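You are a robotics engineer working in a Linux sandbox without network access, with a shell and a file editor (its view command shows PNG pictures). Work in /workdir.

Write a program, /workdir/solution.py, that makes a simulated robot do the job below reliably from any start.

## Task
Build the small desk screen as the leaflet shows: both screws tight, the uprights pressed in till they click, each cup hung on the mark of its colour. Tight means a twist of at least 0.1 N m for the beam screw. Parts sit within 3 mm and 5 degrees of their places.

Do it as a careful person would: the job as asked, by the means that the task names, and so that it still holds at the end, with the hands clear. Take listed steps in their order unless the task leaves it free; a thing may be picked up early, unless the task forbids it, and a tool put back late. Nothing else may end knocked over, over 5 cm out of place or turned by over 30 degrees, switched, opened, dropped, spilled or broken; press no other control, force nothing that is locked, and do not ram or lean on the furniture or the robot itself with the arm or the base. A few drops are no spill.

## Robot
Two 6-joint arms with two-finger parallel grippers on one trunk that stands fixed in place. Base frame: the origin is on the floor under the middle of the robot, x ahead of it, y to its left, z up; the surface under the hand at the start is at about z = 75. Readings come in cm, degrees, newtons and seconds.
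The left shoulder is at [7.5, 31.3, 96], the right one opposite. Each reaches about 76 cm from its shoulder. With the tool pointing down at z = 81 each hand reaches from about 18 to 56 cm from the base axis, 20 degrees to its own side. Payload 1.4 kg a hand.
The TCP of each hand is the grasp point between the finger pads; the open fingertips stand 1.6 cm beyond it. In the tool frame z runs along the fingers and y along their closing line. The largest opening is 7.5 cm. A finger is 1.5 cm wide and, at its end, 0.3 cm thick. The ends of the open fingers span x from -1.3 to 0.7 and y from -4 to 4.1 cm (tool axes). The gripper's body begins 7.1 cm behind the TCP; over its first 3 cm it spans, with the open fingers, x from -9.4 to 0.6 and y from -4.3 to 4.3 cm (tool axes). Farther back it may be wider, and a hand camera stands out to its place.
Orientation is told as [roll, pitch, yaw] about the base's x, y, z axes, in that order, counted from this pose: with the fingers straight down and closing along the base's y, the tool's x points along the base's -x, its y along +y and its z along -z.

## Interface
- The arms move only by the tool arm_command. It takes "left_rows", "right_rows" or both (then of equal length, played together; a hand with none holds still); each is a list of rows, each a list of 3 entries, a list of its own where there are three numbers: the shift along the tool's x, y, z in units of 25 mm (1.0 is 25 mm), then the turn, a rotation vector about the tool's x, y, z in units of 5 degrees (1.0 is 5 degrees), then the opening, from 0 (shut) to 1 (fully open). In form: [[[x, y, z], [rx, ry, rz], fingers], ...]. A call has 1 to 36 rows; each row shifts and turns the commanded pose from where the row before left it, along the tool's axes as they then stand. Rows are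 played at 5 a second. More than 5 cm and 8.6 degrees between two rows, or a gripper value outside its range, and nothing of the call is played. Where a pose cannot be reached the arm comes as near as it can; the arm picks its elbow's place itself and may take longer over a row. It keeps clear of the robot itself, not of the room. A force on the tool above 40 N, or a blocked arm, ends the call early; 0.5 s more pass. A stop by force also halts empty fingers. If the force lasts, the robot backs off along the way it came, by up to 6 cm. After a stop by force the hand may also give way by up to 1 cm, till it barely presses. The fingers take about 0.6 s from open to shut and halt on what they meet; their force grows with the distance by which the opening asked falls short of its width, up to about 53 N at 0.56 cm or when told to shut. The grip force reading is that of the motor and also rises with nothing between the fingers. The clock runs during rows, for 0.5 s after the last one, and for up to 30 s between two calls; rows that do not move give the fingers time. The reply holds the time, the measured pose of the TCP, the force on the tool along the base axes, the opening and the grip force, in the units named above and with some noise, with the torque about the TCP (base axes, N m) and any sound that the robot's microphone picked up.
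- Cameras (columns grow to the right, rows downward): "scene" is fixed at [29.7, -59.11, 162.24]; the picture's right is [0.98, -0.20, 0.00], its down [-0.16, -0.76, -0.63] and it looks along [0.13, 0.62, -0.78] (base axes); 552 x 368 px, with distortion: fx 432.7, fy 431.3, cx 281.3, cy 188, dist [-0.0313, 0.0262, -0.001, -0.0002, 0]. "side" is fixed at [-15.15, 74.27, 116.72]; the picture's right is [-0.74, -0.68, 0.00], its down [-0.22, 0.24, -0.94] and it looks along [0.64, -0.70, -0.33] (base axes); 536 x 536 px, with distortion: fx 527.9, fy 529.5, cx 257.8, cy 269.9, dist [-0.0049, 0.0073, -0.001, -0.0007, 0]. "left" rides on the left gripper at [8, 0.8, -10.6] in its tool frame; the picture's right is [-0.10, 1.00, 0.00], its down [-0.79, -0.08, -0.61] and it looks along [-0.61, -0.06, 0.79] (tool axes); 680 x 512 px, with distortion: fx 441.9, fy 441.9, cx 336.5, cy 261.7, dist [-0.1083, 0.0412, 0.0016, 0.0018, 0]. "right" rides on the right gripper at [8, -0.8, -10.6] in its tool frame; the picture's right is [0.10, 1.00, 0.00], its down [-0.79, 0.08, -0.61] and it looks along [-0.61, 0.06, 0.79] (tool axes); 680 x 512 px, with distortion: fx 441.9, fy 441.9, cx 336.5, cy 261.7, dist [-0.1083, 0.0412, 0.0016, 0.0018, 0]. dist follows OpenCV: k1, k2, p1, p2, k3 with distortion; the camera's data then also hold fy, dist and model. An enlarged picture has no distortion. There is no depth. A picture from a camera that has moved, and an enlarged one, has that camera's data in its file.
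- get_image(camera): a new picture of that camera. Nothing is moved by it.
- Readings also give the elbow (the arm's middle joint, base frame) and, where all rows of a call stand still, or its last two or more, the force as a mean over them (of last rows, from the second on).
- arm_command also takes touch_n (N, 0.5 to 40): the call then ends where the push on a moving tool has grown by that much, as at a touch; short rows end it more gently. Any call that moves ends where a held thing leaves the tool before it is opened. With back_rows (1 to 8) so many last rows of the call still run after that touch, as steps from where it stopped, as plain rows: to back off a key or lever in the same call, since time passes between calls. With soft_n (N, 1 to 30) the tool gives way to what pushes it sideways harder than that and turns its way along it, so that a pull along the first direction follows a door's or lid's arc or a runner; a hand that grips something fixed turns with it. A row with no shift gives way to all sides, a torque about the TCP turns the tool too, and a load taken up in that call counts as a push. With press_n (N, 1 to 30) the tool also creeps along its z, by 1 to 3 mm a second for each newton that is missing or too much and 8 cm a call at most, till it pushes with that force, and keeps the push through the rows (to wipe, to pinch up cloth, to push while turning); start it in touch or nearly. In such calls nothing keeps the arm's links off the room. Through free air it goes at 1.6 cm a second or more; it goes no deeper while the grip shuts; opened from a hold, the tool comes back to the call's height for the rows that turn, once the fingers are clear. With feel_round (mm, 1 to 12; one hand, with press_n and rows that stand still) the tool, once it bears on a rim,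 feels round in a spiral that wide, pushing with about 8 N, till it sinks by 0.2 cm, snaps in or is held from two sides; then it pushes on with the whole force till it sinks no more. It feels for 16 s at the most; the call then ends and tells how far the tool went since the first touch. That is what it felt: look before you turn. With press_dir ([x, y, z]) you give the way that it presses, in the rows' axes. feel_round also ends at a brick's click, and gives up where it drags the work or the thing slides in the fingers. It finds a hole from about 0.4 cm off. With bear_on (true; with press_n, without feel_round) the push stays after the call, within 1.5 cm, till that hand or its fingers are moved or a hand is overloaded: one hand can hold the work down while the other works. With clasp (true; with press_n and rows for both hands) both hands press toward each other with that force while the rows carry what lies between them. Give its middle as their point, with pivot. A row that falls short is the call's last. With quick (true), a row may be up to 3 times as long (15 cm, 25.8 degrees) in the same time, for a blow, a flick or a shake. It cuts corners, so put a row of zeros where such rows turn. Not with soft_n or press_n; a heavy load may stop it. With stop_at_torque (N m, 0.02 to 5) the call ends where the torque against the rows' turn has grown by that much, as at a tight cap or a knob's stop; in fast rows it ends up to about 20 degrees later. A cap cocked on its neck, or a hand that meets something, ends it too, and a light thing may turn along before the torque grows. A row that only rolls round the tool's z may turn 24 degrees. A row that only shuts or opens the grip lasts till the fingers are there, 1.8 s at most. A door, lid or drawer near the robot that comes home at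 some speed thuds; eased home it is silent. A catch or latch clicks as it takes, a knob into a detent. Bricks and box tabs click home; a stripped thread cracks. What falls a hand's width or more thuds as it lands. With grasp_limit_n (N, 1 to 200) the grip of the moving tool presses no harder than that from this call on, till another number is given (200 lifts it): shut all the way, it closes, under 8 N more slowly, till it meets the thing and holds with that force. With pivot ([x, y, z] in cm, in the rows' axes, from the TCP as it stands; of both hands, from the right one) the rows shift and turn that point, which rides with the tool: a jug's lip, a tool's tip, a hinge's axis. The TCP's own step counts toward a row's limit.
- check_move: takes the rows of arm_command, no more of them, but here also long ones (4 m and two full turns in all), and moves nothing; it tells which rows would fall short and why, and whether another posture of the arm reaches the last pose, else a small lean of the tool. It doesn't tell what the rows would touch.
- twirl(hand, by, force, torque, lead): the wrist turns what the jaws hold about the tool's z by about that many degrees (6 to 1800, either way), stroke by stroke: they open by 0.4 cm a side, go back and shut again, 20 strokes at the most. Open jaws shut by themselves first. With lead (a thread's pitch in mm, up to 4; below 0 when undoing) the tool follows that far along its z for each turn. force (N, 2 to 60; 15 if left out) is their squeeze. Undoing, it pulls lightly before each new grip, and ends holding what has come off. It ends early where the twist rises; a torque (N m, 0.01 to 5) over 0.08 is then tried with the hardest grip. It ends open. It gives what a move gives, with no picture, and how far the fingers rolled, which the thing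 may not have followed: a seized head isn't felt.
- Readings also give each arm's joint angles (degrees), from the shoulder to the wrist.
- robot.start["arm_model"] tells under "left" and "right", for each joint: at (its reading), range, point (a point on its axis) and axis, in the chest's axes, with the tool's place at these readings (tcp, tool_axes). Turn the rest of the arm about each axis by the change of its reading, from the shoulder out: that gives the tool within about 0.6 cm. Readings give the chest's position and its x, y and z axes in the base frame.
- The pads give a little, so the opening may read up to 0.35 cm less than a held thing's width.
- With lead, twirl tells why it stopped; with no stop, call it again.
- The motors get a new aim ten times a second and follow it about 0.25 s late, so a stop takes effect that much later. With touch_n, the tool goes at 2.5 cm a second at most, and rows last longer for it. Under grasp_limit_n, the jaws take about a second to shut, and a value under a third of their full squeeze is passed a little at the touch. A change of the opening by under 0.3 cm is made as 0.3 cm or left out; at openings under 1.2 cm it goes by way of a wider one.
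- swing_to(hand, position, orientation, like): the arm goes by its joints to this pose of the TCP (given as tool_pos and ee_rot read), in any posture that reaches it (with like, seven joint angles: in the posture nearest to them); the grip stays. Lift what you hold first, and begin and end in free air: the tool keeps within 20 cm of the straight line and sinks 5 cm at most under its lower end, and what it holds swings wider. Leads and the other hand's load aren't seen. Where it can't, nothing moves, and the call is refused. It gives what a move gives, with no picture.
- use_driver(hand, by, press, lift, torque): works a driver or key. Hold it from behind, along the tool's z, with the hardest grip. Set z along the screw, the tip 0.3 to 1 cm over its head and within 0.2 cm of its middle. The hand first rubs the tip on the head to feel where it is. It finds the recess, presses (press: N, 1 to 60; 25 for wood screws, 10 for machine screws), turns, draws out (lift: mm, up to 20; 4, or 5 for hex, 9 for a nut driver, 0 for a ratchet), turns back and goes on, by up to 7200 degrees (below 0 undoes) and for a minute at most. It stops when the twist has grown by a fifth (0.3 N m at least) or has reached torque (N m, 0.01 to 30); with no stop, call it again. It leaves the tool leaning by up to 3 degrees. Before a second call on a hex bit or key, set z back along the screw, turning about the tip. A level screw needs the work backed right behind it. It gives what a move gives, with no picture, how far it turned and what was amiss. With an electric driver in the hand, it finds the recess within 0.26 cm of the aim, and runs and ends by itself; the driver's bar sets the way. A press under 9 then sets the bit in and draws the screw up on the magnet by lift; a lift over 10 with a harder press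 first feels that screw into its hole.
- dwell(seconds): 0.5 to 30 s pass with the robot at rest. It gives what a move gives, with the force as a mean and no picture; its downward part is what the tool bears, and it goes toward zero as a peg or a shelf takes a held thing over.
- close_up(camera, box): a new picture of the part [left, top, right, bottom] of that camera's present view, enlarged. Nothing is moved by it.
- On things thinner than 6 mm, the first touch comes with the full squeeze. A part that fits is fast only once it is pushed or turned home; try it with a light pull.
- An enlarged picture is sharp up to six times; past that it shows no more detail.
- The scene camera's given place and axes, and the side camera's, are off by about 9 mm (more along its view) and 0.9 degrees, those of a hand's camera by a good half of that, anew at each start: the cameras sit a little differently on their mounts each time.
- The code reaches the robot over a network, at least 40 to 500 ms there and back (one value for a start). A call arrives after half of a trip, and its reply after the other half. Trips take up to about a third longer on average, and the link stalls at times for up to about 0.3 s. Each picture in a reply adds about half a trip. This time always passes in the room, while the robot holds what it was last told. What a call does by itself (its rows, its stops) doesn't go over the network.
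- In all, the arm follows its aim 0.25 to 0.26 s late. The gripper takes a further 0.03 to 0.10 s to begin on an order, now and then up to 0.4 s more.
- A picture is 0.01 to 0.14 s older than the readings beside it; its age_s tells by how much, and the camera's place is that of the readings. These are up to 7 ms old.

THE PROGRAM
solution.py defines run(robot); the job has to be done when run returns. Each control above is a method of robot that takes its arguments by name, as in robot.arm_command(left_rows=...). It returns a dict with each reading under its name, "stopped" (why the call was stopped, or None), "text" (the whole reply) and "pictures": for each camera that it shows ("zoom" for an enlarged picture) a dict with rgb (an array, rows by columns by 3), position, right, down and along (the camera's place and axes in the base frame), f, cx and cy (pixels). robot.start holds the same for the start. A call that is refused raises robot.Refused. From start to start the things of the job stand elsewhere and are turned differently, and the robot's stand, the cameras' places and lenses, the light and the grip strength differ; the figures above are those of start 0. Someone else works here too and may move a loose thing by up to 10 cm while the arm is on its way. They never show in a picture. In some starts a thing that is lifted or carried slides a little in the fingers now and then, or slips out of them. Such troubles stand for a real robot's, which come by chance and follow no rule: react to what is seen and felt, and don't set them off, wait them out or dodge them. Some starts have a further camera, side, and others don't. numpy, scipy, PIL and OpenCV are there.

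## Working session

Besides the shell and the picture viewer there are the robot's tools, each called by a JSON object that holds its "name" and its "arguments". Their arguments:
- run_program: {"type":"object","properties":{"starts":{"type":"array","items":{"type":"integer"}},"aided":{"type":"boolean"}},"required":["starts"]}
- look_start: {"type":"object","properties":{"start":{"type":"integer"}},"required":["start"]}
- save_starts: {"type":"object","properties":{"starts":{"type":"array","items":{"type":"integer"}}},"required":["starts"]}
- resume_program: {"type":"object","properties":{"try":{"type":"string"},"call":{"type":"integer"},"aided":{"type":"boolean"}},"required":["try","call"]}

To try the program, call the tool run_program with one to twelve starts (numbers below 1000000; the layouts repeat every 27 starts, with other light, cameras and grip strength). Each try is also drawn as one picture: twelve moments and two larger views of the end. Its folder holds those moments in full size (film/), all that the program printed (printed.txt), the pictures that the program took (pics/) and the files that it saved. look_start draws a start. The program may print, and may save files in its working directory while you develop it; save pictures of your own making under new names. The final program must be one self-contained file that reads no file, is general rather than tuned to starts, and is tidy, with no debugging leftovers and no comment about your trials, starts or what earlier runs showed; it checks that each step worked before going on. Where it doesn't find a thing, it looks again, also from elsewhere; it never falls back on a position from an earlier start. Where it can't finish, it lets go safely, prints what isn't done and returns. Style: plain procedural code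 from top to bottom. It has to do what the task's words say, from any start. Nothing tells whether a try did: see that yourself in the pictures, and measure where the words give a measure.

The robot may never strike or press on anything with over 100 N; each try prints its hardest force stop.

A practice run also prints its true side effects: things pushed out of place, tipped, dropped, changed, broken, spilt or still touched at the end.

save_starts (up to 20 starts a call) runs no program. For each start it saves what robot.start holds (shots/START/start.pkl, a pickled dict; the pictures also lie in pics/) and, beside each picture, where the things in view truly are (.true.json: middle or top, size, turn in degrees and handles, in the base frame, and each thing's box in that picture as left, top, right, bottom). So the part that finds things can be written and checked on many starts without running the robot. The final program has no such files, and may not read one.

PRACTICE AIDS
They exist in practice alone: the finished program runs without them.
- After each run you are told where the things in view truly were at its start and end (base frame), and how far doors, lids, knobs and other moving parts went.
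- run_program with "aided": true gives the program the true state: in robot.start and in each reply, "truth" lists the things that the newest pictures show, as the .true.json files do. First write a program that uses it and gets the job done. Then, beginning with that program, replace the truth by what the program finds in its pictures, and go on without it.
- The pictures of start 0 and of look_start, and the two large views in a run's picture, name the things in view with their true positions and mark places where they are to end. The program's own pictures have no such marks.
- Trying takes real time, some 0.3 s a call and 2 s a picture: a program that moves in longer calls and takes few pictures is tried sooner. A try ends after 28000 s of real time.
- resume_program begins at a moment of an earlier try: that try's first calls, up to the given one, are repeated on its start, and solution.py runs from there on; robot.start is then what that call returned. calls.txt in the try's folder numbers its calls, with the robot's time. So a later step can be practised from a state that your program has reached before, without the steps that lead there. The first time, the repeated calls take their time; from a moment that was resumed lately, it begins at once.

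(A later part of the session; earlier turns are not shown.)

```bash
cd /workdir/dev; cat parts.py belief.py move.py
```

```text
from kin import *
# ---------------------------------------------------------------- the parts of the kit
# Each part has its origin in the middle of the face that it rests on; long parts lie along x.
# The screen's front is on the foot's -y side, and a cup's hook points along the cup's +y.

STUD, POST, MARK = 10.0, 17.2, 10.5
CUPS = {"pen": (2.3, 3.35, 8.9), "clip": (2.5, 3.35, 5.4), "note": (2.9, 3.15, 6.9)}
HOOK, LIP = 2.68, 0.36
SPACERS, SCREWS, UPRIGHTS = ("spacer 1", "spacer 2"), ("screw 1", "screw 2"), ("upright 1", "upright 2")
SLATS = ("brown slat", "beige slat", "teal slat")
FITTINGS = {"screw 1": shift(7.26, -1.5, 3), "screw 2": shift(3.26, -1.5, 3),
            "upright 1": shift(-0.26, 1.5, 2.8), "upright 2": shift(-6.26, 1.5, 2.8)}


def end_patches(colour, near, far, half, z):
    """Patches on the top of a long part: one all along it and one at each end."""
    return [patch(colour, (a, -half, z), (b, half, z)) for a, b in ((-far, far), (-far, -near), (near, far))]


def foot_shape():
    mark = [(-1.3, -2.69, 0.8), (1.3, -2.69, 0.8), (0, -4.62, 0.8)]
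    edges = [rounded_rim((-17, 17), (-5, 5), 1.56, 0.8, Z, 0.13), rounded_rim((-17, 17), (-5, 5), 1.56, 0, -Z, 0.13, 0.3)]
    edges += [line(mark[i], mark[i - 1]) for i in range(3)]
    for x in (-STUD, STUD):
        edges += [rod(x, 0, 0.6, 0.8, 4.6, 0.5), ring((x, 0, 4.79), 0.6, radius=0.16), ring((x, 0, 4.79), 0.29, hole=True)]
    patches = [patch("dark", (-16, -4, 0.8), (16, 4, 0.8)), patch("yellow", (-0.3, -3.7, 0.8), (0.3, -3.0, 0.8), 0.2)]
    return shape([box((-17, -5, 0), (17, 5, 0.8))] + [drum(x, 0, 0.6, 0, 4.8) for x in (-STUD, STUD)], edges, patches)


def spacer_shape():
    edges = [ring((0, 0, 3), 2.6, radius=0.045), ring((0, 0, 0), 2.6, -Z, radius=0.045, weight=0.5), rod(0, 0, 2.6, 0, 3),
             ring((0, 0, 3), 0.75, hole=True)]
    return shape([drum(0, 0, 2.6, 0, 3)], edges, [patch("white", (-1.7, -1.7, 3), (1.7, 1.7, 3))], 0)


def beam_shape():
    low, high = (-19, -2, 0), (19, 2, 2.4)
    holes = [ring((s * x, 0, 2.4), size, hole=True) for s in (-1, 1) for x, size in ((POST, 0.718), (STUD, 0.34))]
    return shape([box(low, high)], [block_edges(low, high, 0.025, 0.4)] + holes, end_patches("grey", 11, 16, 1.5, 2.4), 180)


def screw_shape():
    edges = [ring((0, 0, 0.41), 0.44), ring((0, 0, 0.28), 0.55, weight=0.5), ring((0, 0, 0), 0.55, -Z), rod(0, 0, 0.55, 0, 0.3),
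             rod(0, 0, 0.3, -1.95, 0), ring((0, 0, -2), 0.3, -Z, radius=0.1)]
    solids = [drum(0, 0, 0.55, 0, 0.29), drum(0, 0, 0.43, 0, 0.41), drum(0, 0, 0.29, -2, 0)]
    return shape(solids, edges, [patch("grey", (-0.3, -0.3, 0.4), (0.3, 0.3, 0.4))], 0)


def upright_shape():
    base, peg = ((-1.39, -1.05, 0), (1.39, 1.05, 0.7)), ((-0.67, -0.67, -1.8), (0.67, 0.67, 0))
    flanges = [((-1.39, -1.05, 0.7), (1.39, -0.655, 14)), ((-1.39, 0.655, 0.7), (1.39, 1.05, 14))]
    solids = [box(*block) for block in flanges + [base, peg]] + [box((-0.38, -0.7, 0), (0.38, 0.7, 14.1)), drum(0, 0, 0.4, 14, 15.2)]
    edges = np.vstack([block_edges(*block, 0.015) for block in flanges + [base, peg]])
    edges = [edges[edges[:, 2] < 13.9], rod(0, 0, 0.403, 14.3, 15.15), ring((0, 0, 15.3), 0.403, radius=0.19)]
    edges += [line((a * 0.38, -0.655, 0.7), (a * 0.38, 0.655, 0.7), a * X, Z, weight=0.5) for a in (-1, 1)]
    for a, b in product((-1, 1), repeat=2):
        edges.append(line((a * 0.38, b * 0.655, 0.8), (a * 0.38, b * 0.655, 14), a * X, -b * Y, weight=0.5))
        edges.append(line((-1.39, a * 0.85 + b * 0.2, 14.18), (1.39, a * 0.85 + b * 0.2, 14.18), Z, b * Y, 0.13))
    return shape(solids, edges, [patch("slate", (-0.5, 0, 1), (0.5, 0, 13))], 180)


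def slat_shape(colour):
    low, high = (-16.68, -0.6, 0), (16.68, 0.6, 4.4)
    return shape([box(low, high)], [block_edges(low, high, 0.12, 0.6)], end_patches(colour, 13.5, 16.3, 0.15, 4.4), 180)


def rail_shape():
    low, high = (-19, -1.1, 0), (19, 1.1, 1.4)
    edges = [block_edges(low, high, 0.025, 0.4)] + [ring((x, 0, 1.4), 0.478, hole=True) for x in (-POST, POST)]
    edges += [line((x + side, -1.1, 1.4), (x + side, 1.1, 1.4)) for x in (-MARK, 0, MARK) for side in (-2.2, 2.2)]
    patches = [patch(colour, (x - 1.7, -0.7, 1.4), (x + 1.7, 0.7, 1.4)) for colour, x in (("blue", -MARK), ("yellow", 0), ("red", MARK))]
    return shape([box(low, high)], edges, patches)


def cup_shape(name, colour):
    half, length, top = CUPS[name]
    back, rim = length - HOOK, top - 0.4
    plate, lip = ((-1.5, back - 0.3, rim), (1.5, length, top)), ((-1.5, length - LIP, top - 1.9), (1.5, length, top))
    bumper = (-1.17, back, 0.26), (1.17, back + 0.5, 0.95)
    edges = [rounded_rim((-half, half), (-length, back), 0.51, rim, Z, 0.1),
             rounded_rim((0.3 - half, half - 0.3), (0.3 - length, back - 0.3), 0.36, rim, Z, 0.1, 0.5, True),
             rounded_rim((-half, half), (-length, back), 0.51, 0, -Z, 0.32, 0.4)]
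    edges += [line((s * half, y, 0), (s * half, y, rim), s * X, out, 0.51) for s in (-1, 1) for y, out in ((-length, -Y), (back, Y))]
    for low, high in (plate, lip, bumper):
        rows = block_edges(low, high, 0.02)
        seam = (abs(rows[:, 1] - length + LIP) < 0.05) & (rows[:, 2] > top - 0.1) & (abs(rows[:, 3]) > 0.9)
        edges.append(rows[~seam])
    solids = [box(*plate), box(*lip), box(*bumper), box((0.3 - half, 0.3 - length, 0), (half - 0.3, back - 0.3, 0.4))]
    solids += [box((0.4 - half, y, 0), (half - 0.4, y + 0.28, rim - 0.03)) for y in (-length, back - 0.28)]
    solids += [box((x, 0.4 - length, 0), (x + 0.28, back - 0.4, rim - 0.03)) for x in (-half, half - 0.28)]
    return shape(solids, edges, [patch(colour, (0.8 - half, 0.8 - length, 1), (half - 0.8, back - 0.8, rim)),
                                 patch(colour, (-1, back, top), (1, length - 0.4, top), 0.5)])


def block_shape():
    low, high = (-9.26, -4.02, 0), (9.26, 4.02, 2.2)
    return shape([box(low, high)], [block_edges(low, high, 0.05, 0.4)], [patch("wood", (1.5, -3.5, 2.2), (8.8, 3.5, 2.2))], 180)


SHAPES = {"foot": foot_shape(), "beam": beam_shape(), "rail": rail_shape(), "block": block_shape(),
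          "pen": cup_shape("pen", "blue"), "clip": cup_shape("clip", "yellow"), "note": cup_shape("note", "red"),
          "teal slat": slat_shape("teal"), "brown slat": slat_shape("brown"), "beige slat": slat_shape("beige"),
          "upright 1": upright_shape(), "upright 2": upright_shape(), "spacer 1": spacer_shape(), "spacer 2": spacer_shape(),
          "screw 1": screw_shape(), "screw 2": screw_shape()}
REST = [box((-10, -5.5, -0.6), (10, 5.5, 0))] + [box((x - 0.9, -5.5, 0), (x + 0.9, 5.5, 1.4)) for x in (-9, 9)]

# Where each part belongs, in the foot's axes.
SEATS = {"spacer 1": shift(-STUD, 0, 0.8), "spacer 2": shift(STUD, 0, 0.8), "beam": shift(z=3.8),
         "screw 1": shift(-STUD, 0, 6.2), "screw 2": shift(STUD, 0, 6.2), "upright 1": shift(-POST, 0, 6.2), "upright 2": shift(POST, 0, 6.2),
         "brown slat": shift(z=6.9), "beige slat": shift(z=11.3), "teal slat": shift(z=15.7), "rail": shift(z=20.4)}
SEATS.update({name: shift(x, (HOOK + LIP) / 2 - CUPS[name][1], 22.2 - CUPS[name][2]) for name, x in zip(CUPS, (-MARK, 0, MARK))})


def group_shape(base, riders):
    """The shape of a thing together with the parts that stand on it, each at its pose."""
    solids, edges, patches = list(SHAPES[base]["solids"]), [SHAPES[base]["edges"]], list(SHAPES[base]["patches"][:1])
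    for name, T in riders.items():
        part, offset = SHAPES[name], T[:3, 3]
        rows = part["edges"].copy()
        rows[:, :12] = (rows[:, :12].reshape(-1, 4, 3) @ T[:3, :3].T).reshape(-1, 12) + np.r_[offset, np.zeros(9)]
        edges.append(rows)
        solids += [box(low + offset, high + offset, cuts @ shift(*-offset)) for low, high, cuts in part["solids"]]
        patches += [(colour, spots + offset, 0.5) for colour, spots, _ in part["patches"][:1] if np.ptp(spots) > 2]
    return shape(solids, edges, patches, 360 if riders else SHAPES[base]["period"])


def kind_of(name):
    return "slat" if name in SLATS else "cup" if name in CUPS else name.split()[0]
from parts import *
# ---------------------------------------------------------------- what the robot believes
# One Kalman filter holds the errors of both arms and the place of every thing. A place is told
# in the axes of the thing's carrier: the room (None), a hand, or another thing.

PLAY = np.array([0.16, 0.04, 0.03, 0.04, 0.11, 0.1])
SLACK = np.array([0.1, 0.05, 0.06, 0.09, 0.09, 0.09])
ARM_DOUBT = {"offset": [0.3, 0.5, 0.5, 1.8, 1.8, 2.2], "base": [0.9, 0.4, 0.2, 0.2, 0.45, 0.1],
             "mount": [0.36, 0.36, 0.48, 0.3, 0.3, 0.3], "slack": SLACK}
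KEYS = [(hand, part) for hand in HANDS for part in ARM_DOUBT] + list(SHAPES) + ["group"]
SLOT = {key: slice(6 * i, 6 * i + 6) for i, key in enumerate(KEYS)}
COVER = np.zeros((6 * len(KEYS), 6 * len(KEYS)))
ARM, PLACE, CARRIER = {}, {}, {}
RANDOM = np.random.default_rng(1)


def read_joints(reply, hand):
    """The joint angles of a reply, sharpened by its finer reading of the tool's pose."""
    roll, pitch, yaw = reply[hand + "_ee_rot"]
    tool = pose(turn(Z, yaw) @ turn(Y, pitch) @ turn(X, roll) @ DOWN, reply[hand + "_tool_pos"])
    q, side = reply[hand + "_joint angles"], SIDE[hand]
    angles = np.array([-side * q[0], q[1], q[3], q[4], side * (q[5] - 90), side * q[6]])
    frames = link_frames(hand, angles)
    rates, weight = joint_rates(frames, frames[6]), 1 / np.repeat([0.012, 0.05], 3) ** 2
    return angles + np.linalg.solve(rates.T @ (rates * weight[:, None]) + np.eye(6) / 0.04 ** 2, rates.T @ (weight * gap(frames[6], tool)))


def joint_rates(frames, T):
    """How frame T moves, in its own axes, for one degree of each joint."""
    return np.array([carry_over(inverse(T) @ frame)[:, 3 + axis] for frame, axis in zip(frames, AXES)]).T


def begin_belief(reply):
    COVER[:] = 0
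    PLACE.clear()
    CARRIER.clear()
    for hand in HANDS:
        ARM[hand] = {"read": read_joints(reply, hand), "width": reply[hand + "_opening"], "play": np.zeros(6),
                     "offset": np.array([0, 0.3, -0.15, 0, 0, 0]), "slack": np.zeros(6),
                     "base": nudge(np.array([0, 0, -0.17, 0, -1, 0])), "mount": camera_mount(hand)}
        for part, doubt in ARM_DOUBT.items():
            loosen((hand, part), doubt)


def arm_base(hand):
    return shift(*BASE[hand]) @ ARM[hand]["base"] @ shift(*-BASE[hand])


def arm_frames(hand, read=None):
    """Where the links and the tool truly are at these joint readings."""
    arm = ARM[hand]
    read = arm["read"] if read is None else read
    frames = link_frames(hand, read + arm["offset"] + arm["slack"] + arm["play"] + sag(hand, read))
    return [arm_base(hand) @ frame for frame in frames]


def reading_for(hand, T):
    """The joint readings at which the tool truly is at T, and the degrees of room that the joints have there."""
    arm = ARM[hand]
    angles, stretch = joints_for(hand, inverse(arm_base(hand)) @ T)
    angles = angles - arm["offset"] - arm["slack"] - arm["play"]
    read = angles - sag(hand, angles - sag(hand, angles))
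    return read, np.minimum(np.minimum(read - LOWEST, HIGHEST - read).min(-1), 15 * stretch)


def arm_has_moved(hand, read):
    """Take a new reading; the links lag in their play, and what was learnt of this posture fades."""
    arm, slot = ARM[hand], SLOT[hand, "slack"]
    change = read - arm["read"]
    arm["read"], arm["play"] = read, np.clip(arm["play"] - change, -PLAY, PLAY)
    kept = np.exp(-abs(change).max() / 10 - np.minimum(abs(change), 0.5) * 10 * PLAY)
    arm["slack"] = arm["slack"] * kept
    COVER[slot] *= kept[:, None]
    COVER[:, slot] *= kept
    loosen((hand, "slack"), SLACK * np.sqrt(1 - kept ** 2))


def where(key):
    """The pose of a thing or a hand in the room."""
    if key is None or key in HANDS:
        return arm_frames(key)[6] if key else np.eye(4)
    return where(CARRIER[key]) @ PLACE[key]


def camera_pose(hand):
    return where(hand) @ ARM[hand]["mount"]


def error_rates(key):
    """How a thing or a hand moves, in the room's axes, with each of the filter's errors."""
    rates = np.zeros((6, len(COVER)))
    if key in HANDS:
        rates[:, SLOT[key, "offset"]] = rates[:, SLOT[key, "slack"]] = joint_rates(arm_frames(key), np.eye(4))
        rates[:, SLOT[key, "base"]] = carry_over(shift(*BASE[key]) @ ARM[key]["base"])
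    elif key:
        rates = error_rates(CARRIER[key])
        rates[:, SLOT[key]] = carry_over(where(key))
    return rates


def relative_rates(name, carrier):
    return carry_over(inverse(where(name))) @ (error_rates(name) - error_rates(carrier))


def loosen(key, doubt):
    COVER[SLOT[key], SLOT[key]] += np.diag(np.square(doubt))


def loosen_arms(degrees):
    for hand in HANDS:
        loosen((hand, "slack"), np.full(6, degrees))


def flat_slip(name, slide, twist):
    """The covariance of a thing's sliding and turning on what it stands on."""
    spread = np.kron(np.eye(2), where(name)[:3, :3].T) * [slide, slide, 0.01, 0.02, 0.02, twist]
    return spread @ spread.T


def grip_slip(name, slide, twist):
    """The covariance of a thing's sliding and turning between the fingers."""
    spread = carry_over(inverse(PLACE[name])) * [slide, slide / 5, slide, twist / 3, twist, twist / 5]
    return spread @ spread.T


def loosen_flat(name, slide, twist):
    COVER[SLOT[name], SLOT[name]] += flat_slip(name, slide, twist)


def loosen_grip(name, slide, twist):
    COVER[SLOT[name], SLOT[name]] += grip_slip(name, slide, twist)


def forget(name):
    COVER[SLOT[name]] = COVER[:, SLOT[name]] = 0
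    PLACE.pop(name, None)
    CARRIER.pop(name, None)


def believe(name, carrier, place, doubt):
    forget(name)
    PLACE[name], CARRIER[name] = place, carrier
    loosen(name, doubt)


def attach(name, carrier):
    """From now on the thing rides with another carrier."""
    rates = relative_rates(name, carrier)
    PLACE[name], CARRIER[name] = inverse(where(carrier)) @ where(name), carrier
    COVER[SLOT[name]] = rates @ COVER
    COVER[:, SLOT[name]] = COVER @ rates.T


def relabel(name, likeness):
    """Give a thing other axes, in which it looks the same."""
    rates, PLACE[name] = carry_over(inverse(likeness)), PLACE[name] @ likeness
    COVER[SLOT[name]] = rates @ COVER[SLOT[name]]
    COVER[:, SLOT[name]] = COVER[:, SLOT[name]] @ rates.T


def learn(rates, matrix, vector):
    """Take in a measurement, given as information about the motion that these rates describe."""
    spread = COVER @ rates.T
    gain = spread @ np.linalg.inv(np.eye(6) + matrix @ rates @ spread)
    change = gain @ vector
    COVER[:] -= gain @ matrix @ spread.T
    COVER[:] = (COVER + COVER.T) / 2
    for name in PLACE:
        PLACE[name] = PLACE[name] @ nudge(change[SLOT[name]])
    for hand, arm in ARM.items():
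        for part in ("offset", "slack"):
            arm[part] = arm[part] + change[SLOT[hand, part]]
        for part in ("base", "mount"):
            arm[part] = arm[part] @ nudge(change[SLOT[hand, part]])


def suppose(name, carrier, place, doubt):
    """Take in that a thing is near this place on a carrier, as its fit or its support demands."""
    matrix = np.diag(1 / np.square(doubt))
    learn(relative_rates(name, carrier), matrix, matrix @ gap(where(name), where(carrier) @ place))


def riders_of(name):
    return {other: PLACE[other] for other in PLACE if CARRIER[other] == name}


def held_by(hand):
    return next(iter(riders_of(hand)), None)
from find import *
# ---------------------------------------------------------------- driving the soft joints
# A joint moves only once its aim leads it by more than its friction. Long moves carry that lead
# along; the last millimetres are made by short pulses, after which the aim returns to rest.

FRICTION = np.array([0.4, 1.1, 0.9, 0.7, 0.6, 0.6])
REST_LEAD = np.array([0, -0.15, -0.15, 0, 0, 0])
STIFFNESS = 100 * np.radians([80, 80, 80, 16, 16, 16])
PULSE_FLOOR = np.array([1.0, 1.7, 1.5, 1.0, 1.1, 1.1])
PULSE_GAIN = np.array([0.35, 0.35, 0.65, 0.33, 0.4, 0.4])
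JOINT_SETS = [[3, 4, 5], [0, 3, 4, 5], [1, 3, 4, 5], [0, 1, 3, 4, 5], [0, 1, 2, 3, 4, 5]]
SHOULDER, ELBOW = np.eye(6)[1:3]
OPEN = 7.5
WEIGHT = {"beam": 3.0, "rail": 1.2, "cup": 0.5, "slat": 0.6}


def begin_driving(robot):
    for hand in HANDS:
        ARM[hand].update(grip=OPEN, held=0, dropped=False, threshold=np.array([PULSE_FLOOR] * 2))
        take_aim(robot, hand)


def take_readings(reply):
    for hand in HANDS:
        arm_has_moved(hand, read_joints(reply, hand))
        ARM[hand]["width"] = reply[hand + "_opening"]
    return reply


def force_lead(hand, read, force, point):
    """The lead of the aim that makes a point of the tool (in the tool's axes) push with this force."""
    frames = link_frames(hand, read)
    return force @ joint_rates(frames, shift(*apply(frames[6], point)))[:3] * np.degrees(1) / STIFFNESS


def rest_aim(hand, read):
    """The aim under which the arm, with its load, stays at these readings."""
    name = held_by(hand)
    load = force_lead(hand, read, WEIGHT.get(kind_of(name), 0) * Z, PLACE[name][:3, 3]) if name else 0
    return read + REST_LEAD + load


def take_aim(robot, hand):
    """In free air, set the aim anew after a call that has left it unknown."""
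    aim = np.clip(rest_aim(hand, ARM[hand]["read"]), LOWEST + 1, HIGHEST - 1)
    T = link_frames(hand, aim)[6]
    R = T[:3, :3] @ DOWN
    angles = np.degrees([np.arctan2(R[2, 1], R[2, 2]), -np.arcsin(R[2, 0]), np.arctan2(R[1, 0], R[0, 0])])
    try:
        take_readings(robot.swing_to(hand=hand, position=T[:3, 3].tolist(), orientation=angles.tolist()))
        ARM[hand].update(aim=aim, lost=False)
    except robot.Refused:
        trace("REFUSED swing", hand, aim)  #dbg
        ARM[hand].update(aim=ARM[hand].get("aim", aim), lost=False)


def play(robot, hand, aims, **options):
    """Send the arm through a list of aims, one row each, or more where a row would be too long."""
    arm, rows, ends = ARM[hand], [], []
    for aim in np.clip(aims, LOWEST - 1, HIGHEST + 1):
        last = ends[-1] if ends else arm["aim"]
        step = gap(link_frames(hand, last)[6], link_frames(hand, aim)[6])
        pieces = 1 + int(max(np.linalg.norm(step[:3]) / 4.5, np.linalg.norm(step[3:]) / 8))
        frames = link_frames(hand, np.linspace(last, aim, pieces + 1))[6]
        for before, after, end in zip(frames, frames[1:], np.linspace(last, aim, pieces + 1)[1:]):
            step = gap(before, after)
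            rows.append([(step[:3] / 2.5).tolist(), (step[3:] / 5).tolist(), arm["grip"] / OPEN])
            ends.append(end)
    for first in range(0, len(rows), 36):
        reply = take_readings(robot.arm_command(**{hand + "_rows": rows[first:first + 36]}, **options))
        arm["aim"] = ends[first:first + 36][-1]
        reply["stopped"] = reply["stopped"] or "out of reach" * ("out of reach" in reply["text"])
        if reply["stopped"]:
            trace("STOPPED", hand, reply["stopped"])  #dbg
            arm["aim"] = rest_aim(hand, arm["read"])
            arm["dropped"] |= "left the tool" in reply["stopped"]
            break
    arm["lost"] |= bool(reply["stopped"])
    return reply


def set_grip(robot, hand, width, **options):
    ARM[hand]["grip"] = float(np.clip(width, 0, OPEN))
    return play(robot, hand, [ARM[hand]["aim"]] * 2, **options)


def track(robot, hand, reads, push=0 * Z):
    """Move through a list of joint readings, a row each, pushing with a force on the way."""
    arm, reads = ARM[hand], np.array(reads)
    ahead = np.gradient(np.vstack([arm["read"], reads]), axis=0)[1:] if len(reads) > 1 else reads - arm["read"]
    heading = np.clip(ahead * len(reads) / 0.25, -1, 1)
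    aims = [rest_aim(hand, read) + FRICTION * sign + force_lead(hand, read, push, 0 * Z) for read, sign in zip(reads, heading)]
    first = aims[0] - reads[0] + arm["read"]
    for read in reads[:-1]:
        arm_has_moved(hand, read)
    reply = play(robot, hand, [first] + aims + [aims[-1], aims[-1] if push.any() else rest_aim(hand, reads[-1])])
    trace("  track", hand, len(reads), "miss", arm["read"] - reads[-1], *([held_by(hand), force_lead(hand, arm["read"], Z, PLACE[held_by(hand)][:3, 3])] if held_by(hand) else []))  #dbg
    return reply


def relax(robot, hand):
    return play(robot, hand, np.linspace(ARM[hand]["aim"], rest_aim(hand, ARM[hand]["read"]), 4)[1:])


def straight_way(hand, start, goal, count):
    move = gap(start, goal)
    return reading_for(hand, np.array([start @ nudge(move * part) for part in np.linspace(0, 1, count + 1)[1:]]))


def glide(robot, hand, goal, stride=0.8, push=0 * Z):
    """Move the tool along a straight line, by about stride cm a row and as far as the joints allow."""
    reads, room = straight_way(hand, where(hand), goal, 2 + int(pose_distance(where(hand), goal) / stride))
    count = np.cumprod(room > min(reading_for(hand, where(hand))[1], 0) - 0.3).sum()
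    trace("GLIDE CUT", hand, count, len(reads)) if count < len(reads) else 0  #dbg
    if count:
        track(robot, hand, reads[:count], push)


def pulse(robot, hand, wanted):
    """Tap the joints on by small angles, and learn from the outcome how hard each has to be tapped."""
    arm = ARM[hand]
    before, sign = arm["read"], np.sign(wanted) * (abs(wanted) > 0.012)
    size = np.minimum(abs(wanted + arm["play"] + sign * PLAY), 0.45)
    slot = (sign > 0).astype(int), np.arange(6)
    rest, tap = rest_aim(hand, before), sign * (arm["threshold"][slot] + size / PULSE_GAIN)
    play(robot, hand, [rest + tap * (1 - ELBOW), rest] + [rest, rest + tap * ELBOW, rest] * bool(tap @ ELBOW))
    short = np.clip(size - sign * (arm["read"] - before), -0.15, 0.1) * abs(sign)
    arm["threshold"][slot] = np.clip(arm["threshold"][slot] + 0.5 * short / PULSE_GAIN, 0.5 * PULSE_FLOOR, 1.7 * PULSE_FLOOR)
    trace("    pulse", hand, sign * size, "got", arm["read"] - before, "thr", arm["threshold"][slot] / PULSE_FLOOR)  #dbg


def settle(robot, hand, goal, tip, room, tries=10):
    """Pulse until the frame tip, which rides on the tool, is at goal; room is the miss allowed along and about its axes.

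    The wrist's joints answer a pulse best, so the others are used only where it can't do without them.
    """
    for attempt in range(tries + 1):
        frames = arm_frames(hand)
        miss = gap(frames[6] @ tip, goal) / room
        trace("   settle", hand, miss * room)  #dbg
        if np.linalg.norm(miss) < 1.2 or attempt == tries or np.linalg.norm((miss * room)[:3]) > 3:
            break
        for joints in JOINT_SETS:
            rates, wanted = joint_rates(frames, frames[6] @ tip)[:, joints] / np.array(room)[:, None], np.zeros(6)
            wanted[joints] = np.linalg.solve(rates.T @ rates + 0.5 * np.eye(len(joints)), rates.T @ miss)
            if np.linalg.norm(miss - rates @ wanted[joints]) < 0.9:
                break
        pulse(robot, hand, wanted)
```

```bash
cd /workdir/dev; cat plan.py look.py survey.py grasp.py
```

```text
from move import *
# ---------------------------------------------------------------- keeping clear

FIXTURES = {}
HOME = np.array([0, 0, 105, 65, 0, 0])


def outer_points(name):
    """Points on a thing's edges, about a centimetre apart."""
    points = SHAPES[name]["edges"][:, :3]
    return points[np.unique((points / 1.2).round(), axis=0, return_index=True)[1]]


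def thing_distance(points, T, solids):
    """Distance of each point from a group of solids; far points get their distance from the box round it."""
    local = apply(inverse(T), points)
    low, high = np.min([solid[0] for solid in solids], 0), np.max([solid[1] for solid in solids], 0)
    distance = solid_distance(local, low, high, ())
    near = distance < 4
    distance[near] = np.min([solid_distance(local[near], *solid) for solid in solids], 0)
    return distance


def sphere_distance(points, centres, radii):
    flat = points.reshape(-1, 3)
    squares = (flat * flat).sum(1)[:, None] - 2 * flat @ centres.T + (centres * centres).sum(1)
    return (np.sqrt(np.maximum(squares, 0)) - radii).min(1).reshape(points.shape[:-1])


def surroundings(hand, skip=()):
    """What a hand has to keep clear of, as (pose, solids)."""
    groups = [(np.eye(4), [solid]) for key, solid in FURNITURE.items() if key not in skip]
    groups += [group for key, group in FIXTURES.items() if key not in skip]
    return groups + [(where(name), SHAPES[name]["solids"]) for name in PLACE if name not in skip and not (hand and CARRIER[name] == hand)]


def clearance(hand, reads, width, groups, load=None, others=None):
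    """For each set of readings, how near the arm and its load (points in the tool's axes) come to anything."""
    frames = arm_frames(hand, reads)
    points, radii = body_spheres(frames, width)
    nearest = np.full(len(reads), 99.0)
    if load is not None:
        load = load @ frames[6][:, :3, :3].transpose(0, 2, 1) + frames[6][:, None, :3, 3]
        nearest = (np.linalg.norm(load[:, ::3, None] - points[:, None, -11:], axis=-1) - radii[-11:]).min((1, 2))
        points, radii = np.concatenate([points, load], 1), np.r_[radii, np.zeros(load.shape[1])]
    other = OTHER[hand]
    for read in [ARM[other]["read"]] if others is None else others:
        centres, sizes = body_spheres(arm_frames(other, read), ARM[other]["width"])
        nearest = np.minimum(nearest, (sphere_distance(points, centres[::2], sizes[::2] + 1) - radii).min(1))
    for T, solids in groups:
        nearest = np.minimum(nearest, (thing_distance(points, T, solids) - radii).min(1))
    return nearest


def load_points(hand):
    name = held_by(hand)
    return apply(PLACE[name], outer_points(name)) if name else None


def joint_distance(a, b):
    return np.linalg.norm((a - b) * [0.8, 0.7, 0.6, 0.45, 0.45, 0.45], axis=-1)


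def find_way(hand, goal, margin):
    """Corners of a path in joint space that keeps a margin from everything, save near its two ends."""
    start, groups, load = ARM[hand]["read"], surroundings(hand), load_points(hand)
    width = max(ARM[hand]["width"], ARM[hand]["grip"])
    ends = clearance(hand, np.array([start, goal]), width, groups, load) - 0.2

    def free(reads):
        needed = np.minimum(ends[0] + margin / 20 * joint_distance(reads, start), ends[1] + margin / 20 * joint_distance(reads, goal))
        return clearance(hand, reads, width, groups, load) >= np.minimum(needed, margin)

    def passable(a, b):
        reads = np.linspace(a, b, 3 + int(joint_distance(a, b) / 1.5))
        return free(reads[2::4]).all() and free(reads).all()

    trace("  margin", margin, ends) if margin < 2 else 0  #dbg
    if passable(start, goal):
        return [start, goal]
    exits = [shift(z=up) @ arm_frames(hand, read)[6] @ shift(z=-back) for read in (start, goal) for up in (0, 4, 9, 15) for back in (0, 4, 9)]
    exits, room = reading_for(hand, np.array(exits))
    for spread in (10, 18, 35):
        nodes = start + np.clip(RANDOM.uniform(-0.3, 1.3, (250, 1)), 0, 1) * (goal - start)
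        nodes[::2, 1:5] += RANDOM.uniform(0.2, 1.1, (125, 1)) * (HOME - nodes[::2])[:, 1:5]
        nodes += RANDOM.normal(size=(250, 6)) * RANDOM.uniform(0.3, 1, (250, 1)) * spread
        nodes = np.vstack([exits[room > 1], np.clip(nodes, LOWEST + [4, 4, 25, 4, 4, 4], HIGHEST - 4)])
        nodes = np.vstack([start, goal, nodes[free(nodes)][:95]])
        cost, passed = joint_distance(nodes[:, None], nodes[None]) + 3, set()
        for end in (0, 1):
            steps = nodes[end] + np.minimum(np.array([2, 5, 9])[:, None] / cost[end], 1)[..., None] * (nodes - nodes[end])
            blocked = ~free(steps.reshape(-1, 6)).reshape(3, -1).all(0)
            cost[end, blocked] = cost[blocked, end] = np.inf
        for _ in range(200):
            lengths, before = dijkstra(cost, indices=0, return_predecessors=True)
            if np.isinf(lengths[1]):
                break
            way = [1]
            while way[0]:
                way.insert(0, before[way[0]])
            for a, b in zip(way, way[1:]):
                if (a, b) not in passed and not passable(nodes[a], nodes[b]):
                    cost[a, b] = cost[b, a] = np.inf
                    break
                passed.add((a, b))
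            else:
                return nodes[way]
    return None


def travel(robot, hand, goal):
    """Go through free air to these joint readings; tells whether the arm got there."""
    if ARM[hand]["lost"]:
        take_aim(robot, hand)
    corners = next((way for way in (find_way(hand, goal, margin) for margin in (2.5, 1.5, 0.8)) if way is not None), None)
    trace("  travel", hand, goal, "corners", None if corners is None else len(corners))  #dbg
    if corners is None:
        return False
    reads = []
    for a, b in zip(corners, corners[1:]):
        part = np.linspace(0, 1, 4 + int(joint_distance(a, b) / (2.2 if held_by(hand) else 3.2)))[1:, None]
        reads += list(a + (b - a) * (part - 0.8 * np.sin(2 * np.pi * part) / (2 * np.pi)))
    arrived = not track(robot, hand, reads)["stopped"]
    take_aim(robot, hand)
    return arrived


def travel_to(robot, hand, tool):
    """Go through free air to this pose of the tool, if it is within reach."""
    goal, room = reading_for(hand, tool)
    trace("OUT OF REACH", hand, goal, room) if room < 0 else 0  #dbg
    return room > 0 and travel(robot, hand, goal)
from plan import *
# ---------------------------------------------------------------- looking


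def take_view(robot, hand):
    loosen_arms(0.025)
    return make_view(robot.get_image(camera=hand)["pictures"][hand])


def take_close_views(robot, hand, view, spots):
    """Enlarged pictures round spots, each a point of the room and a radius."""
    views = []
    for point, radius in spots:
        point = apply(inverse(camera_pose(hand)), [point])
        half = np.clip(radius * view["f"][0] / max(point[0, 2], 1), 45, 200) * view["size"] / view["size"][1]
        if in_picture(view, point)[0] and half[1] < 200:
            middle = np.clip(project(view, point)[0], half, view["size"] - half)
            corners = np.r_[middle - half, middle + half].round().astype(int).tolist()
            views.append(make_view(robot.close_up(camera=hand, box=corners)["pictures"]["zoom"]))
    return views


def look(robot, hand, names, spots=()):
    """Take pictures with one hand and follow these things in them; tells the share of each that was seen."""
    view = take_view(robot, hand)
    views = [view] + take_close_views(robot, hand, view, spots)
    shares = {name: follow(hand, views, name, 0.5, True) for name in names}
    show(hand, views)  #dbg
    return shares


def viewpoint(hand, points, distances, steepness, others=None, across=None, skip=(), margin=3.5):
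    """Joint readings from which the hand's camera sees the points well, or None.

    The camera looks down at about the given steepness, across a given direction if one is given,
    and the arm keeps clear of the other one at each of the readings others.
    """
    count, middle = 10000, np.mean(points, 0)
    azimuth, rise = RANDOM.uniform(-np.pi, np.pi, count), np.radians(np.clip(RANDOM.normal(steepness, 15, count), 8, 88))
    sight = np.c_[np.cos(azimuth) * np.cos(rise), np.sin(azimuth) * np.cos(rise), -np.sin(rise)]
    distance = RANDOM.uniform(*distances, count)
    right = unit(np.cross(sight, Z))
    cameras = np.zeros((count, 4, 4)) + np.eye(4)
    aside = Rotation.from_euler("zyx", RANDOM.normal((0, 0, -17), (30, 14, 6), (count, 3)), degrees=True).as_matrix()
    cameras[:, :3, :3] = np.stack([right, np.cross(sight, right), sight], -1) @ aside
    cameras[:, :3, 3] = middle - sight * distance[:, None]
    reads, room = reading_for(hand, cameras @ inverse(ARM[hand]["mount"]))
    local = (np.array(points) - cameras[:, None, :3, 3]) @ cameras[:, :3, :3]
    u, v = abs(local[..., 0]) / np.maximum(local[..., 2], 1), local[..., 1] / np.maximum(local[..., 2], 1)
    framed = ((u < 0.7) & (abs(v) < 0.54) & ((v < -0.16) | (u > 0.22 + 0.8 * v + ARM[hand]["width"] / 26))).mean(1)
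    merit = 3 * framed - distance / 30 - abs(np.degrees(rise) - steepness) / 50
    merit -= (joint_distance(reads, ARM[hand]["read"]) + joint_distance(reads, HOME)) / 150
    if across is not None:
        merit += abs(np.cross(unit(sight * [1, 1, 0]), unit(across * [1, 1, 0]))[:, 2])
    ranked, order = np.array([k for k in np.argsort(-merit) if room[k] > 5]), []
    for first in range(0, min(len(ranked), 1200), 150):
        if len(order) < 20:
            some = ranked[first:first + 150]
            order += list(some[clearance(hand, reads[some], ARM[hand]["width"], surroundings(hand), load_points(hand), others) > margin])
    other = OTHER[hand]
    solids = body_solids(arm_frames(other, None if others is None else others[0]), ARM[other]["width"], True)
    solids += [(where(name),) + solid for name in PLACE if name not in skip for solid in SHAPES[name]["solids"]]
    order = order[:30]
    for k in order:
        merit[k] -= 3 * hidden(local[k], [(inverse(cameras[k]) @ solid[0],) + solid[1:] for solid in solids]).mean()
    trace("  viewpoint", hand, middle, len(order), *([] if not len(order) else [cameras[max(order, key=merit.__getitem__)][:3, 3], merit[order].max(), framed[max(order, key=merit.__getitem__)]]))  #dbg
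    return reads[max(order, key=merit.__getitem__)] if order else None
from look import *
# ---------------------------------------------------------------- looking for things

LAID_OUT = ["foot", "beam", "rail", *CUPS, *SLATS[::-1], *SPACERS, "group"]
ZONES = [("left", 58, 5), ("right", 38, -14), ("left", 60, 33), ("right", 52, -20), ("left", 35, 30)]
TUMBLES = {"spacer": [(X, 0), (X, 90)], "screw": [(X, 83)], "upright": [(X, 90), (Y, 90)], "slat": [(X, 90), (X, 0)],
           "beam": [(X, 0), (X, 90)], "rail": [(X, 0), (X, 90), (X, -90), (X, 180)], "cup": [(X, 0), (X, 90), (Y, 90), (Y, -90)]}


def lying_ways(name):
    """The ways in which a part can come to lie on the bare table."""
    turns = [spin(*tumble) for tumble in TUMBLES.get(kind_of(name), [(X, 0)])]
    edges = SHAPES[name]["edges"]
    return [shift(z=TABLE - (apply(T, edges[:, :3])[:, 2] - edges[:, 12] * edges[:, 6:9].any(1)).min()) @ T for T in turns]


def search_from(robot, hand, points, distances, wanted, across=None):
    """Look at these points of the table, follow the known things there and search for the wanted ones."""
    goal = viewpoint(hand, points, distances, 55, across=across, margin=2.2)
    if goal is None or not travel(robot, hand, goal):
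        return
    view = take_view(robot, hand)
    for name in riders_of(None):
        follow(hand, [view], name, 0.65)
    shades = colour_shades(hand, view)
    for name, ways in wanted.items():
        if name not in PLACE:
            discover(hand, view, shades, name, ways)
    show(hand, [view])  #dbg


def zone_points(x, y, depth=9, width=21):
    return [(x + a * depth, y + b * width, TABLE + 2) for a, b in product((-1, 0, 1), repeat=2)]


def nearer_hand(point):
    hand = "left" if point[1] > 0 else "right"
    return OTHER[hand] if held_by(hand) else hand


def seek(robot, wanted, zones, rounds=3):
    """Search the zones for things, given with the ways they may lie, and look closer at whatever was only glimpsed."""
    GLIMPSES.clear()
    for number, (hand, points) in enumerate(rounds * zones):
        if all(name in PLACE for name in wanted):
            break
        search_from(robot, hand, points, (30, 60), wanted, None if number < len(zones) else RANDOM.normal(size=3))
        for name in list(wanted) * ((number + 1) % len(zones) == 0):
            for _, place in sorted(GLIMPSES.pop(name, []), key=lambda glimpse: -glimpse[0])[:2]:
                if name not in PLACE:
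                    points = apply(place, 1.15 * outer_points(name))
                    search_from(robot, nearer_hand(place[:3, 3]), points[RANDOM.integers(len(points), size=24)], (22, 55), wanted)
    return all(name in PLACE for name in wanted)


def ungroup(base, riders):
    """Tell a thing and the parts that ride on it apart."""
    believe(base, "group", np.eye(4), np.zeros(6))
    attach(base, None)
    forget("group")
    for name, place in riders.items():
        believe(name, base, place, [0.05, 0.05, 0.03, 1, 1, 2] if base == "block" else [0.04, 0.04, 0.04, 0.3, 0.3, 0.3])


def table_zones():
    return [(hand, zone_points(x, y)) for hand, x, y in ZONES]


def survey(robot):
    """Find all the parts, keeping above whatever may stand on the table."""
    FIXTURES["unseen"] = (np.eye(4), [box((24, -55, TABLE), (80, 60, 93))])
    for hand in HANDS:
        set_grip(robot, hand, 5)
        follow_fingers(hand, take_view(robot, hand))
        set_grip(robot, hand, 0.5)
    SHAPES["group"] = group_shape("block", FITTINGS)
    if not seek(robot, {name: [shift(z=TABLE + 0.6 * (name in SLATS))] for name in LAID_OUT}, table_zones()):
        return False
    ungroup("block", FITTINGS)
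    FIXTURES["rest"] = (sorted(map(where, SLATS), key=lambda T: T[0, 3])[1], REST)
    del FIXTURES["unseen"]
    return True


def find_again(robot, name):
    """Search for a thing that is no longer where it was, together with what rides on it; first near that place."""
    last, riders, ways = where(name), riders_of(name), lying_ways(name)
    if CARRIER[name] is None and tilt_of(last) < 8 and name != "foot":
        ways = [shift(z=last[2, 3])] + [way for way in ways if abs(way - shift(z=last[2, 3])).max() > 0.2]
    top = max(apply(where(other), outer_points(other))[:, 2].max() for other in [name, *riders])
    points = apply(last, outer_points(name))
    low, high = points.min(0) - 10, points.max(0) + 10
    FIXTURES["unseen"] = (np.eye(4), [box((*low[:2], TABLE), (*high[:2], TABLE + 7 if CARRIER[name] in HANDS else top))])
    for other in [*riders, name]:
        forget(other)
    target = "group" if riders else name
    SHAPES["group"] = group_shape(name, riders)
    near = zone_points(*last[:2, 3], *(high - low)[:2] / 3)
    zones = [(hand, near) for hand in (nearer_hand(last[:3, 3]), nearer_hand(last[:3, 3] + 20 * Y))]
    trace("FIND AGAIN", name, last[:3, 3])  #dbg
    for hand in HANDS:
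        if not held_by(hand):
            set_grip(robot, hand, 0.5)
    found = seek(robot, {target: ways}, zones[:1], 2) or seek(robot, {target: ways}, zones[1:] + table_zones(), 2)
    if found and riders:
        ungroup(name, riders)
    del FIXTURES["unseen"]
    trace("FOUND", name, found, *([where(name)[:3, 3], tilt_of(where(name)), against_truth()] if found else []))  #dbg
    return found
from survey import *
# ---------------------------------------------------------------- choosing how to hold a part

WORKABLE, COMFORTABLE, HOPELESS = 1.0, 4.0, -15.0
PARKING = np.array([[20.5, -50], [66, 64]])


def grasp_pose(point, heading, lean):
    """The tool at a point of a part, closing across the heading and leaning so that the fingers point along it."""
    return shift(*point) @ spin(Z, heading) @ spin(Y, -lean) @ pose(DOWN)


def tip_depth(lean):
    """How far the lowest corner of the fingers lies below the TCP."""
    return 1.65 * np.cos(np.radians(lean)) + 0.72 * abs(np.sin(np.radians(lean)))


def grasps_of(name):
    """Ways to hold a part, each as the tool's pose on it, the width between the fingers and how much it is disliked."""
    kind, ways = kind_of(name), []
    if kind == "foot":
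        for heading, lean in product(range(0, 360, 10), range(0, 51, 5)):
            ways.append((grasp_pose((STUD, 0, tip_depth(lean) + 1.3), heading, lean) @ shift(0.3), 1.2, lean / 20))
    if kind == "spacer":
        for heading, lean, back in product(range(0, 360, 10), range(0, 56, 5), (0, 0.6)):
            point = turn(Z, heading) @ (-back - 0.8 * np.sin(np.radians(lean)), 0, tip_depth(lean) + 0.4 + lean / 60)
            ways.append((grasp_pose(point, heading, lean), 5.2, lean / 12 + 4 * back))
    if kind == "screw":
        for heading, lean in product(range(0, 360, 10), (0, 8, 16)):
            point = turn(Z, heading) @ (-1.5 * np.sin(np.radians(lean)), 0, 1.65 * np.cos(np.radians(lean)) - 0.1)
            ways.append((grasp_pose(point, heading, lean), 1.1, lean / 3))
    if kind == "upright":
        for heading, lean, height in product((0, 180), range(-20, 61, 10), (7, 8.5, 10, 12)):
            ways.append((grasp_pose((0, 0, height), heading, lean), 2.05, abs(lean) / 20 + height / 5))
    if kind in ("beam", "rail", "slat"):
        width, spare, far = {"beam": (4.0, 0.35, 2), "rail": (2.2, 0.25, 6), "slat": (1.2, 1.4, 6)}[kind]
        for heading, lean, along in product((0, 180), range(-30, 41, 5), range(-far, far + 1, 2)):
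            ways.append((grasp_pose((along, 0, tip_depth(lean) + spare), heading, lean), width, abs(lean) / 15 + 3 * abs(along) / far))
    if kind == "cup":
        half, length, top = CUPS[name]
        for heading, lean, depth in product((0, 180), range(-50, 51, 10), (0.3, 1.3)):
            ways.append((grasp_pose((0, -HOOK / 2, top - 0.4 - depth), heading + 90, lean), 2 * half, abs(lean) / 20))
            ways.append((grasp_pose((0, 0.14 - length, top - 0.4 - depth), heading, lean), 0.28, 1 + abs(lean) / 20))
    return np.array([way[0] for way in ways]), np.array([way[1] for way in ways]), np.array([way[2] for way in ways])


def likenesses(name):
    """The turns of a part that leave it looking the same."""
    period = SHAPES[name]["period"] or 10
    return np.array([spin(Z, angle) for angle in range(0, 360, period)])


def opening_for(width):
    return min(OPEN, width + 1.4 + width / 12)


def joint_ease(hand, tools, rise):
    """The joint readings at each of many tool poses, and how good the room of the joints is there and higher up."""
    reads, room = reading_for(hand, tools)
    room = np.minimum(room, reading_for(hand, shift(z=rise) @ tools)[1] + 2)
    return reads, np.minimum(room, 16) / 2 - 4 * np.maximum(5 - room, 0)


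def tool_ease(hand, tools, widths, groups, rise):
    """How easy each of many tool poses is, for the joints and for the distance from things."""
    reads, ease = joint_ease(hand, tools, rise)
    widths = np.broadcast_to(widths, ease.shape)
    for width in np.unique(widths[ease > -8]):
        these = (ease > -8) & (widths == width)
        ease[these] += 20 * np.minimum(clearance(hand, reads[these], opening_for(width), groups, others=[]) - 0.05, 0)
    return ease


def appeal(ease, dislike):
    return ease - dislike - np.maximum(COMFORTABLE - ease, 0) - 30 * (ease < WORKABLE)


def choose_grasp(hand, name, goals, rise, skip=()):
    """The best way for a hand to take a part that is to end at one of the goals."""
    tools, widths, dislike = grasps_of(name)
    first = tool_ease(hand, where(name) @ tools, widths, surroundings(hand, skip), 4)
    good = np.argsort(-appeal(first, dislike))[:max(12, 600 // len(goals))]
    second = tool_ease(hand, goals[:, None] @ tools[good], widths[good], surroundings(hand, [name, *skip]), rise)
    appeals = appeal(np.minimum(first[good], second), dislike[good])
    goal, way = np.unravel_index(np.argmax(appeals + 0.2 * (first[good] + second)), appeals.shape)
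    trace("  grasp", hand, name, "appeal", appeals[goal, way], first[good[way]], second[goal, way], "at", tools[good[way]][:3, 3], "lean", tilt_of(tools[good[way]] @ pose(DOWN)), widths[good[way]])  #dbg
    return {"hand": hand, "tool": tools[good[way]], "width": widths[good[way]], "goal": goals[goal], "appeal": appeals[goal, way]}


def best_grasp(name, goals, rise):
    return max((choose_grasp(hand, name, goals, rise) for hand in HANDS), key=lambda grasp: grasp["appeal"])


def free_places(name, ways, groups, swept=None, count=40000):
    """Places on the table where a part may be put down, clear of things and of the swept spheres, and how much each is disliked."""
    cells = np.stack(np.meshgrid(*(np.arange(low, high) for low, high in PARKING.T), TABLE + np.array([1, 5]), indexing="ij"), -1)
    space = np.min([thing_distance(cells, *group) for group in groups], 0)
    if swept:
        space = np.minimum(space, sphere_distance(cells, swept[0][::3], swept[1][::3]) - 1)
    space = np.pad(space.min(2), 1)
    here, points = where(name), outer_points(name)
    places = np.c_[RANDOM.uniform(*PARKING, (count, 2)), RANDOM.normal(size=count) * RANDOM.choice([15, 120], count)]
    poses = flat_poses(places + [0, 0, yaw_of(here)]) @ np.array(ways)[RANDOM.integers(len(ways), size=count)]
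    points = points[RANDOM.permutation(len(points))[:60]] @ poses[:, :2, :3].swapaxes(1, 2) + poses[:, None, :2, 3]
    index = np.clip(points - PARKING[0] + 1.5, 0, np.array(space.shape) - 1).astype(int)
    nearest = space[index[..., 0], index[..., 1]].min(1)
    cost = np.hypot(*(places[:, :2] - here[:2, 3]).T) / 30 + np.maximum(5 - nearest, 0) + np.maximum(23 - points[..., 0].min(1), 0) / 2
    free = np.flatnonzero(nearest > 2)
    return poses[free], cost[free]


def handy_grasps(hand, name, place, groups, rise):
    """A few good grasps of a part at this place, also for the part turned round: tool poses, widths, dislikes and ease."""
    tools, widths, dislike = grasps_of(name)
    ease = tool_ease(hand, place @ tools, widths, groups, rise)
    good = np.flatnonzero(ease > WORKABLE)
    good = good[np.argsort(RANDOM.normal(size=len(good)) / 2 - appeal(ease, dislike)[good])[:10]]
    turns = likenesses(name)[::9 if name in SPACERS + SCREWS else 1]
    return np.reshape(turns[:, None] @ tools[good], (-1, 4, 4)), *(np.tile(column[good], len(turns)) for column in (widths, dislike, ease))


def leg_appeal(poses, ways, groups=None):
    """For each of these poses of a part, the appeal of the best of the grasps of each hand, among these things if given."""
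    appeals = [np.full(len(poses), -99.0)]
    for hand, (tools, widths, dislike, ease) in ways.items():
        if len(tools):
            tools = poses[:, None] @ tools
            here = tool_ease(hand, tools, widths, groups, 4) if groups else joint_ease(hand, tools, 4)[1]
            appeals.append(appeal(np.minimum(here, ease), dislike).max(1))
    return np.max(appeals, 0)


def choose_stopover(name, ways, seat, rise, swept=None, ahead=()):
    """A place on the table to which a part can be brought now, and from which it can later go to its seat, and its appeal.

    By that time the groups of solids ahead stand on the table, too.
    """
    now, later = surroundings(None, [name]), surroundings(None, [name]) + list(ahead)
    poses, cost = (column[:2500] for column in free_places(name, ways, surroundings(None, [name, "table"]) + list(ahead), swept))
    if not len(poses):
        return None, -99
    fetching = {hand: handy_grasps(hand, name, where(name), surroundings(hand), 4) for hand in HANDS}
    seating = {hand: handy_grasps(hand, name, seat, surroundings(hand, list(PLACE) if ahead else [name]), rise) for hand in HANDS}
    best = np.argsort(cost + RANDOM.uniform(0, 5, len(cost)) - leg_appeal(poses, fetching) - leg_appeal(poses, seating))[:100]
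    first, second = leg_appeal(poses[best], fetching, now), leg_appeal(poses[best], seating, later)
    choice = np.argmax(first + second - cost[best])
    trace("  stopover", name, poses[best[choice]][:3, 3], yaw_of(poses[best[choice]]), "appeal", min(first[choice], second[choice]), first[choice], second[choice], "cost", cost[best[choice]], len(poses))  #dbg
    return poses[best[choice]], min(first[choice], second[choice])


def way_out(hand, tool, width, groups):
    """A pose some way up and back from this one that is clear of things, with a clear line between the two."""
    ends = [shift(z=up) @ tool @ shift(z=-back) for up, back in product((0, 2, 4, 6, 8, 11), repeat=2) if 3 < up + back < 15]
    ways = [straight_way(hand, tool, end, 8) for end in ends]
    clear = clearance(hand, np.vstack([reads for reads, _ in ways]), width, groups, others=[]).reshape(len(ends), 8)
    room = np.array([room.min() for _, room in ways])
    length = np.array([pose_distance(tool, end) for end in ends])
    merit = 8 * np.minimum(clear.min(1), 0.3) + 1.5 * np.minimum(clear[:, -1], 2.2) + np.minimum(room, 6) / 2 + np.minimum(room - 1, 0) * 3
    return ends[np.argmax(merit - length / 10)]
```

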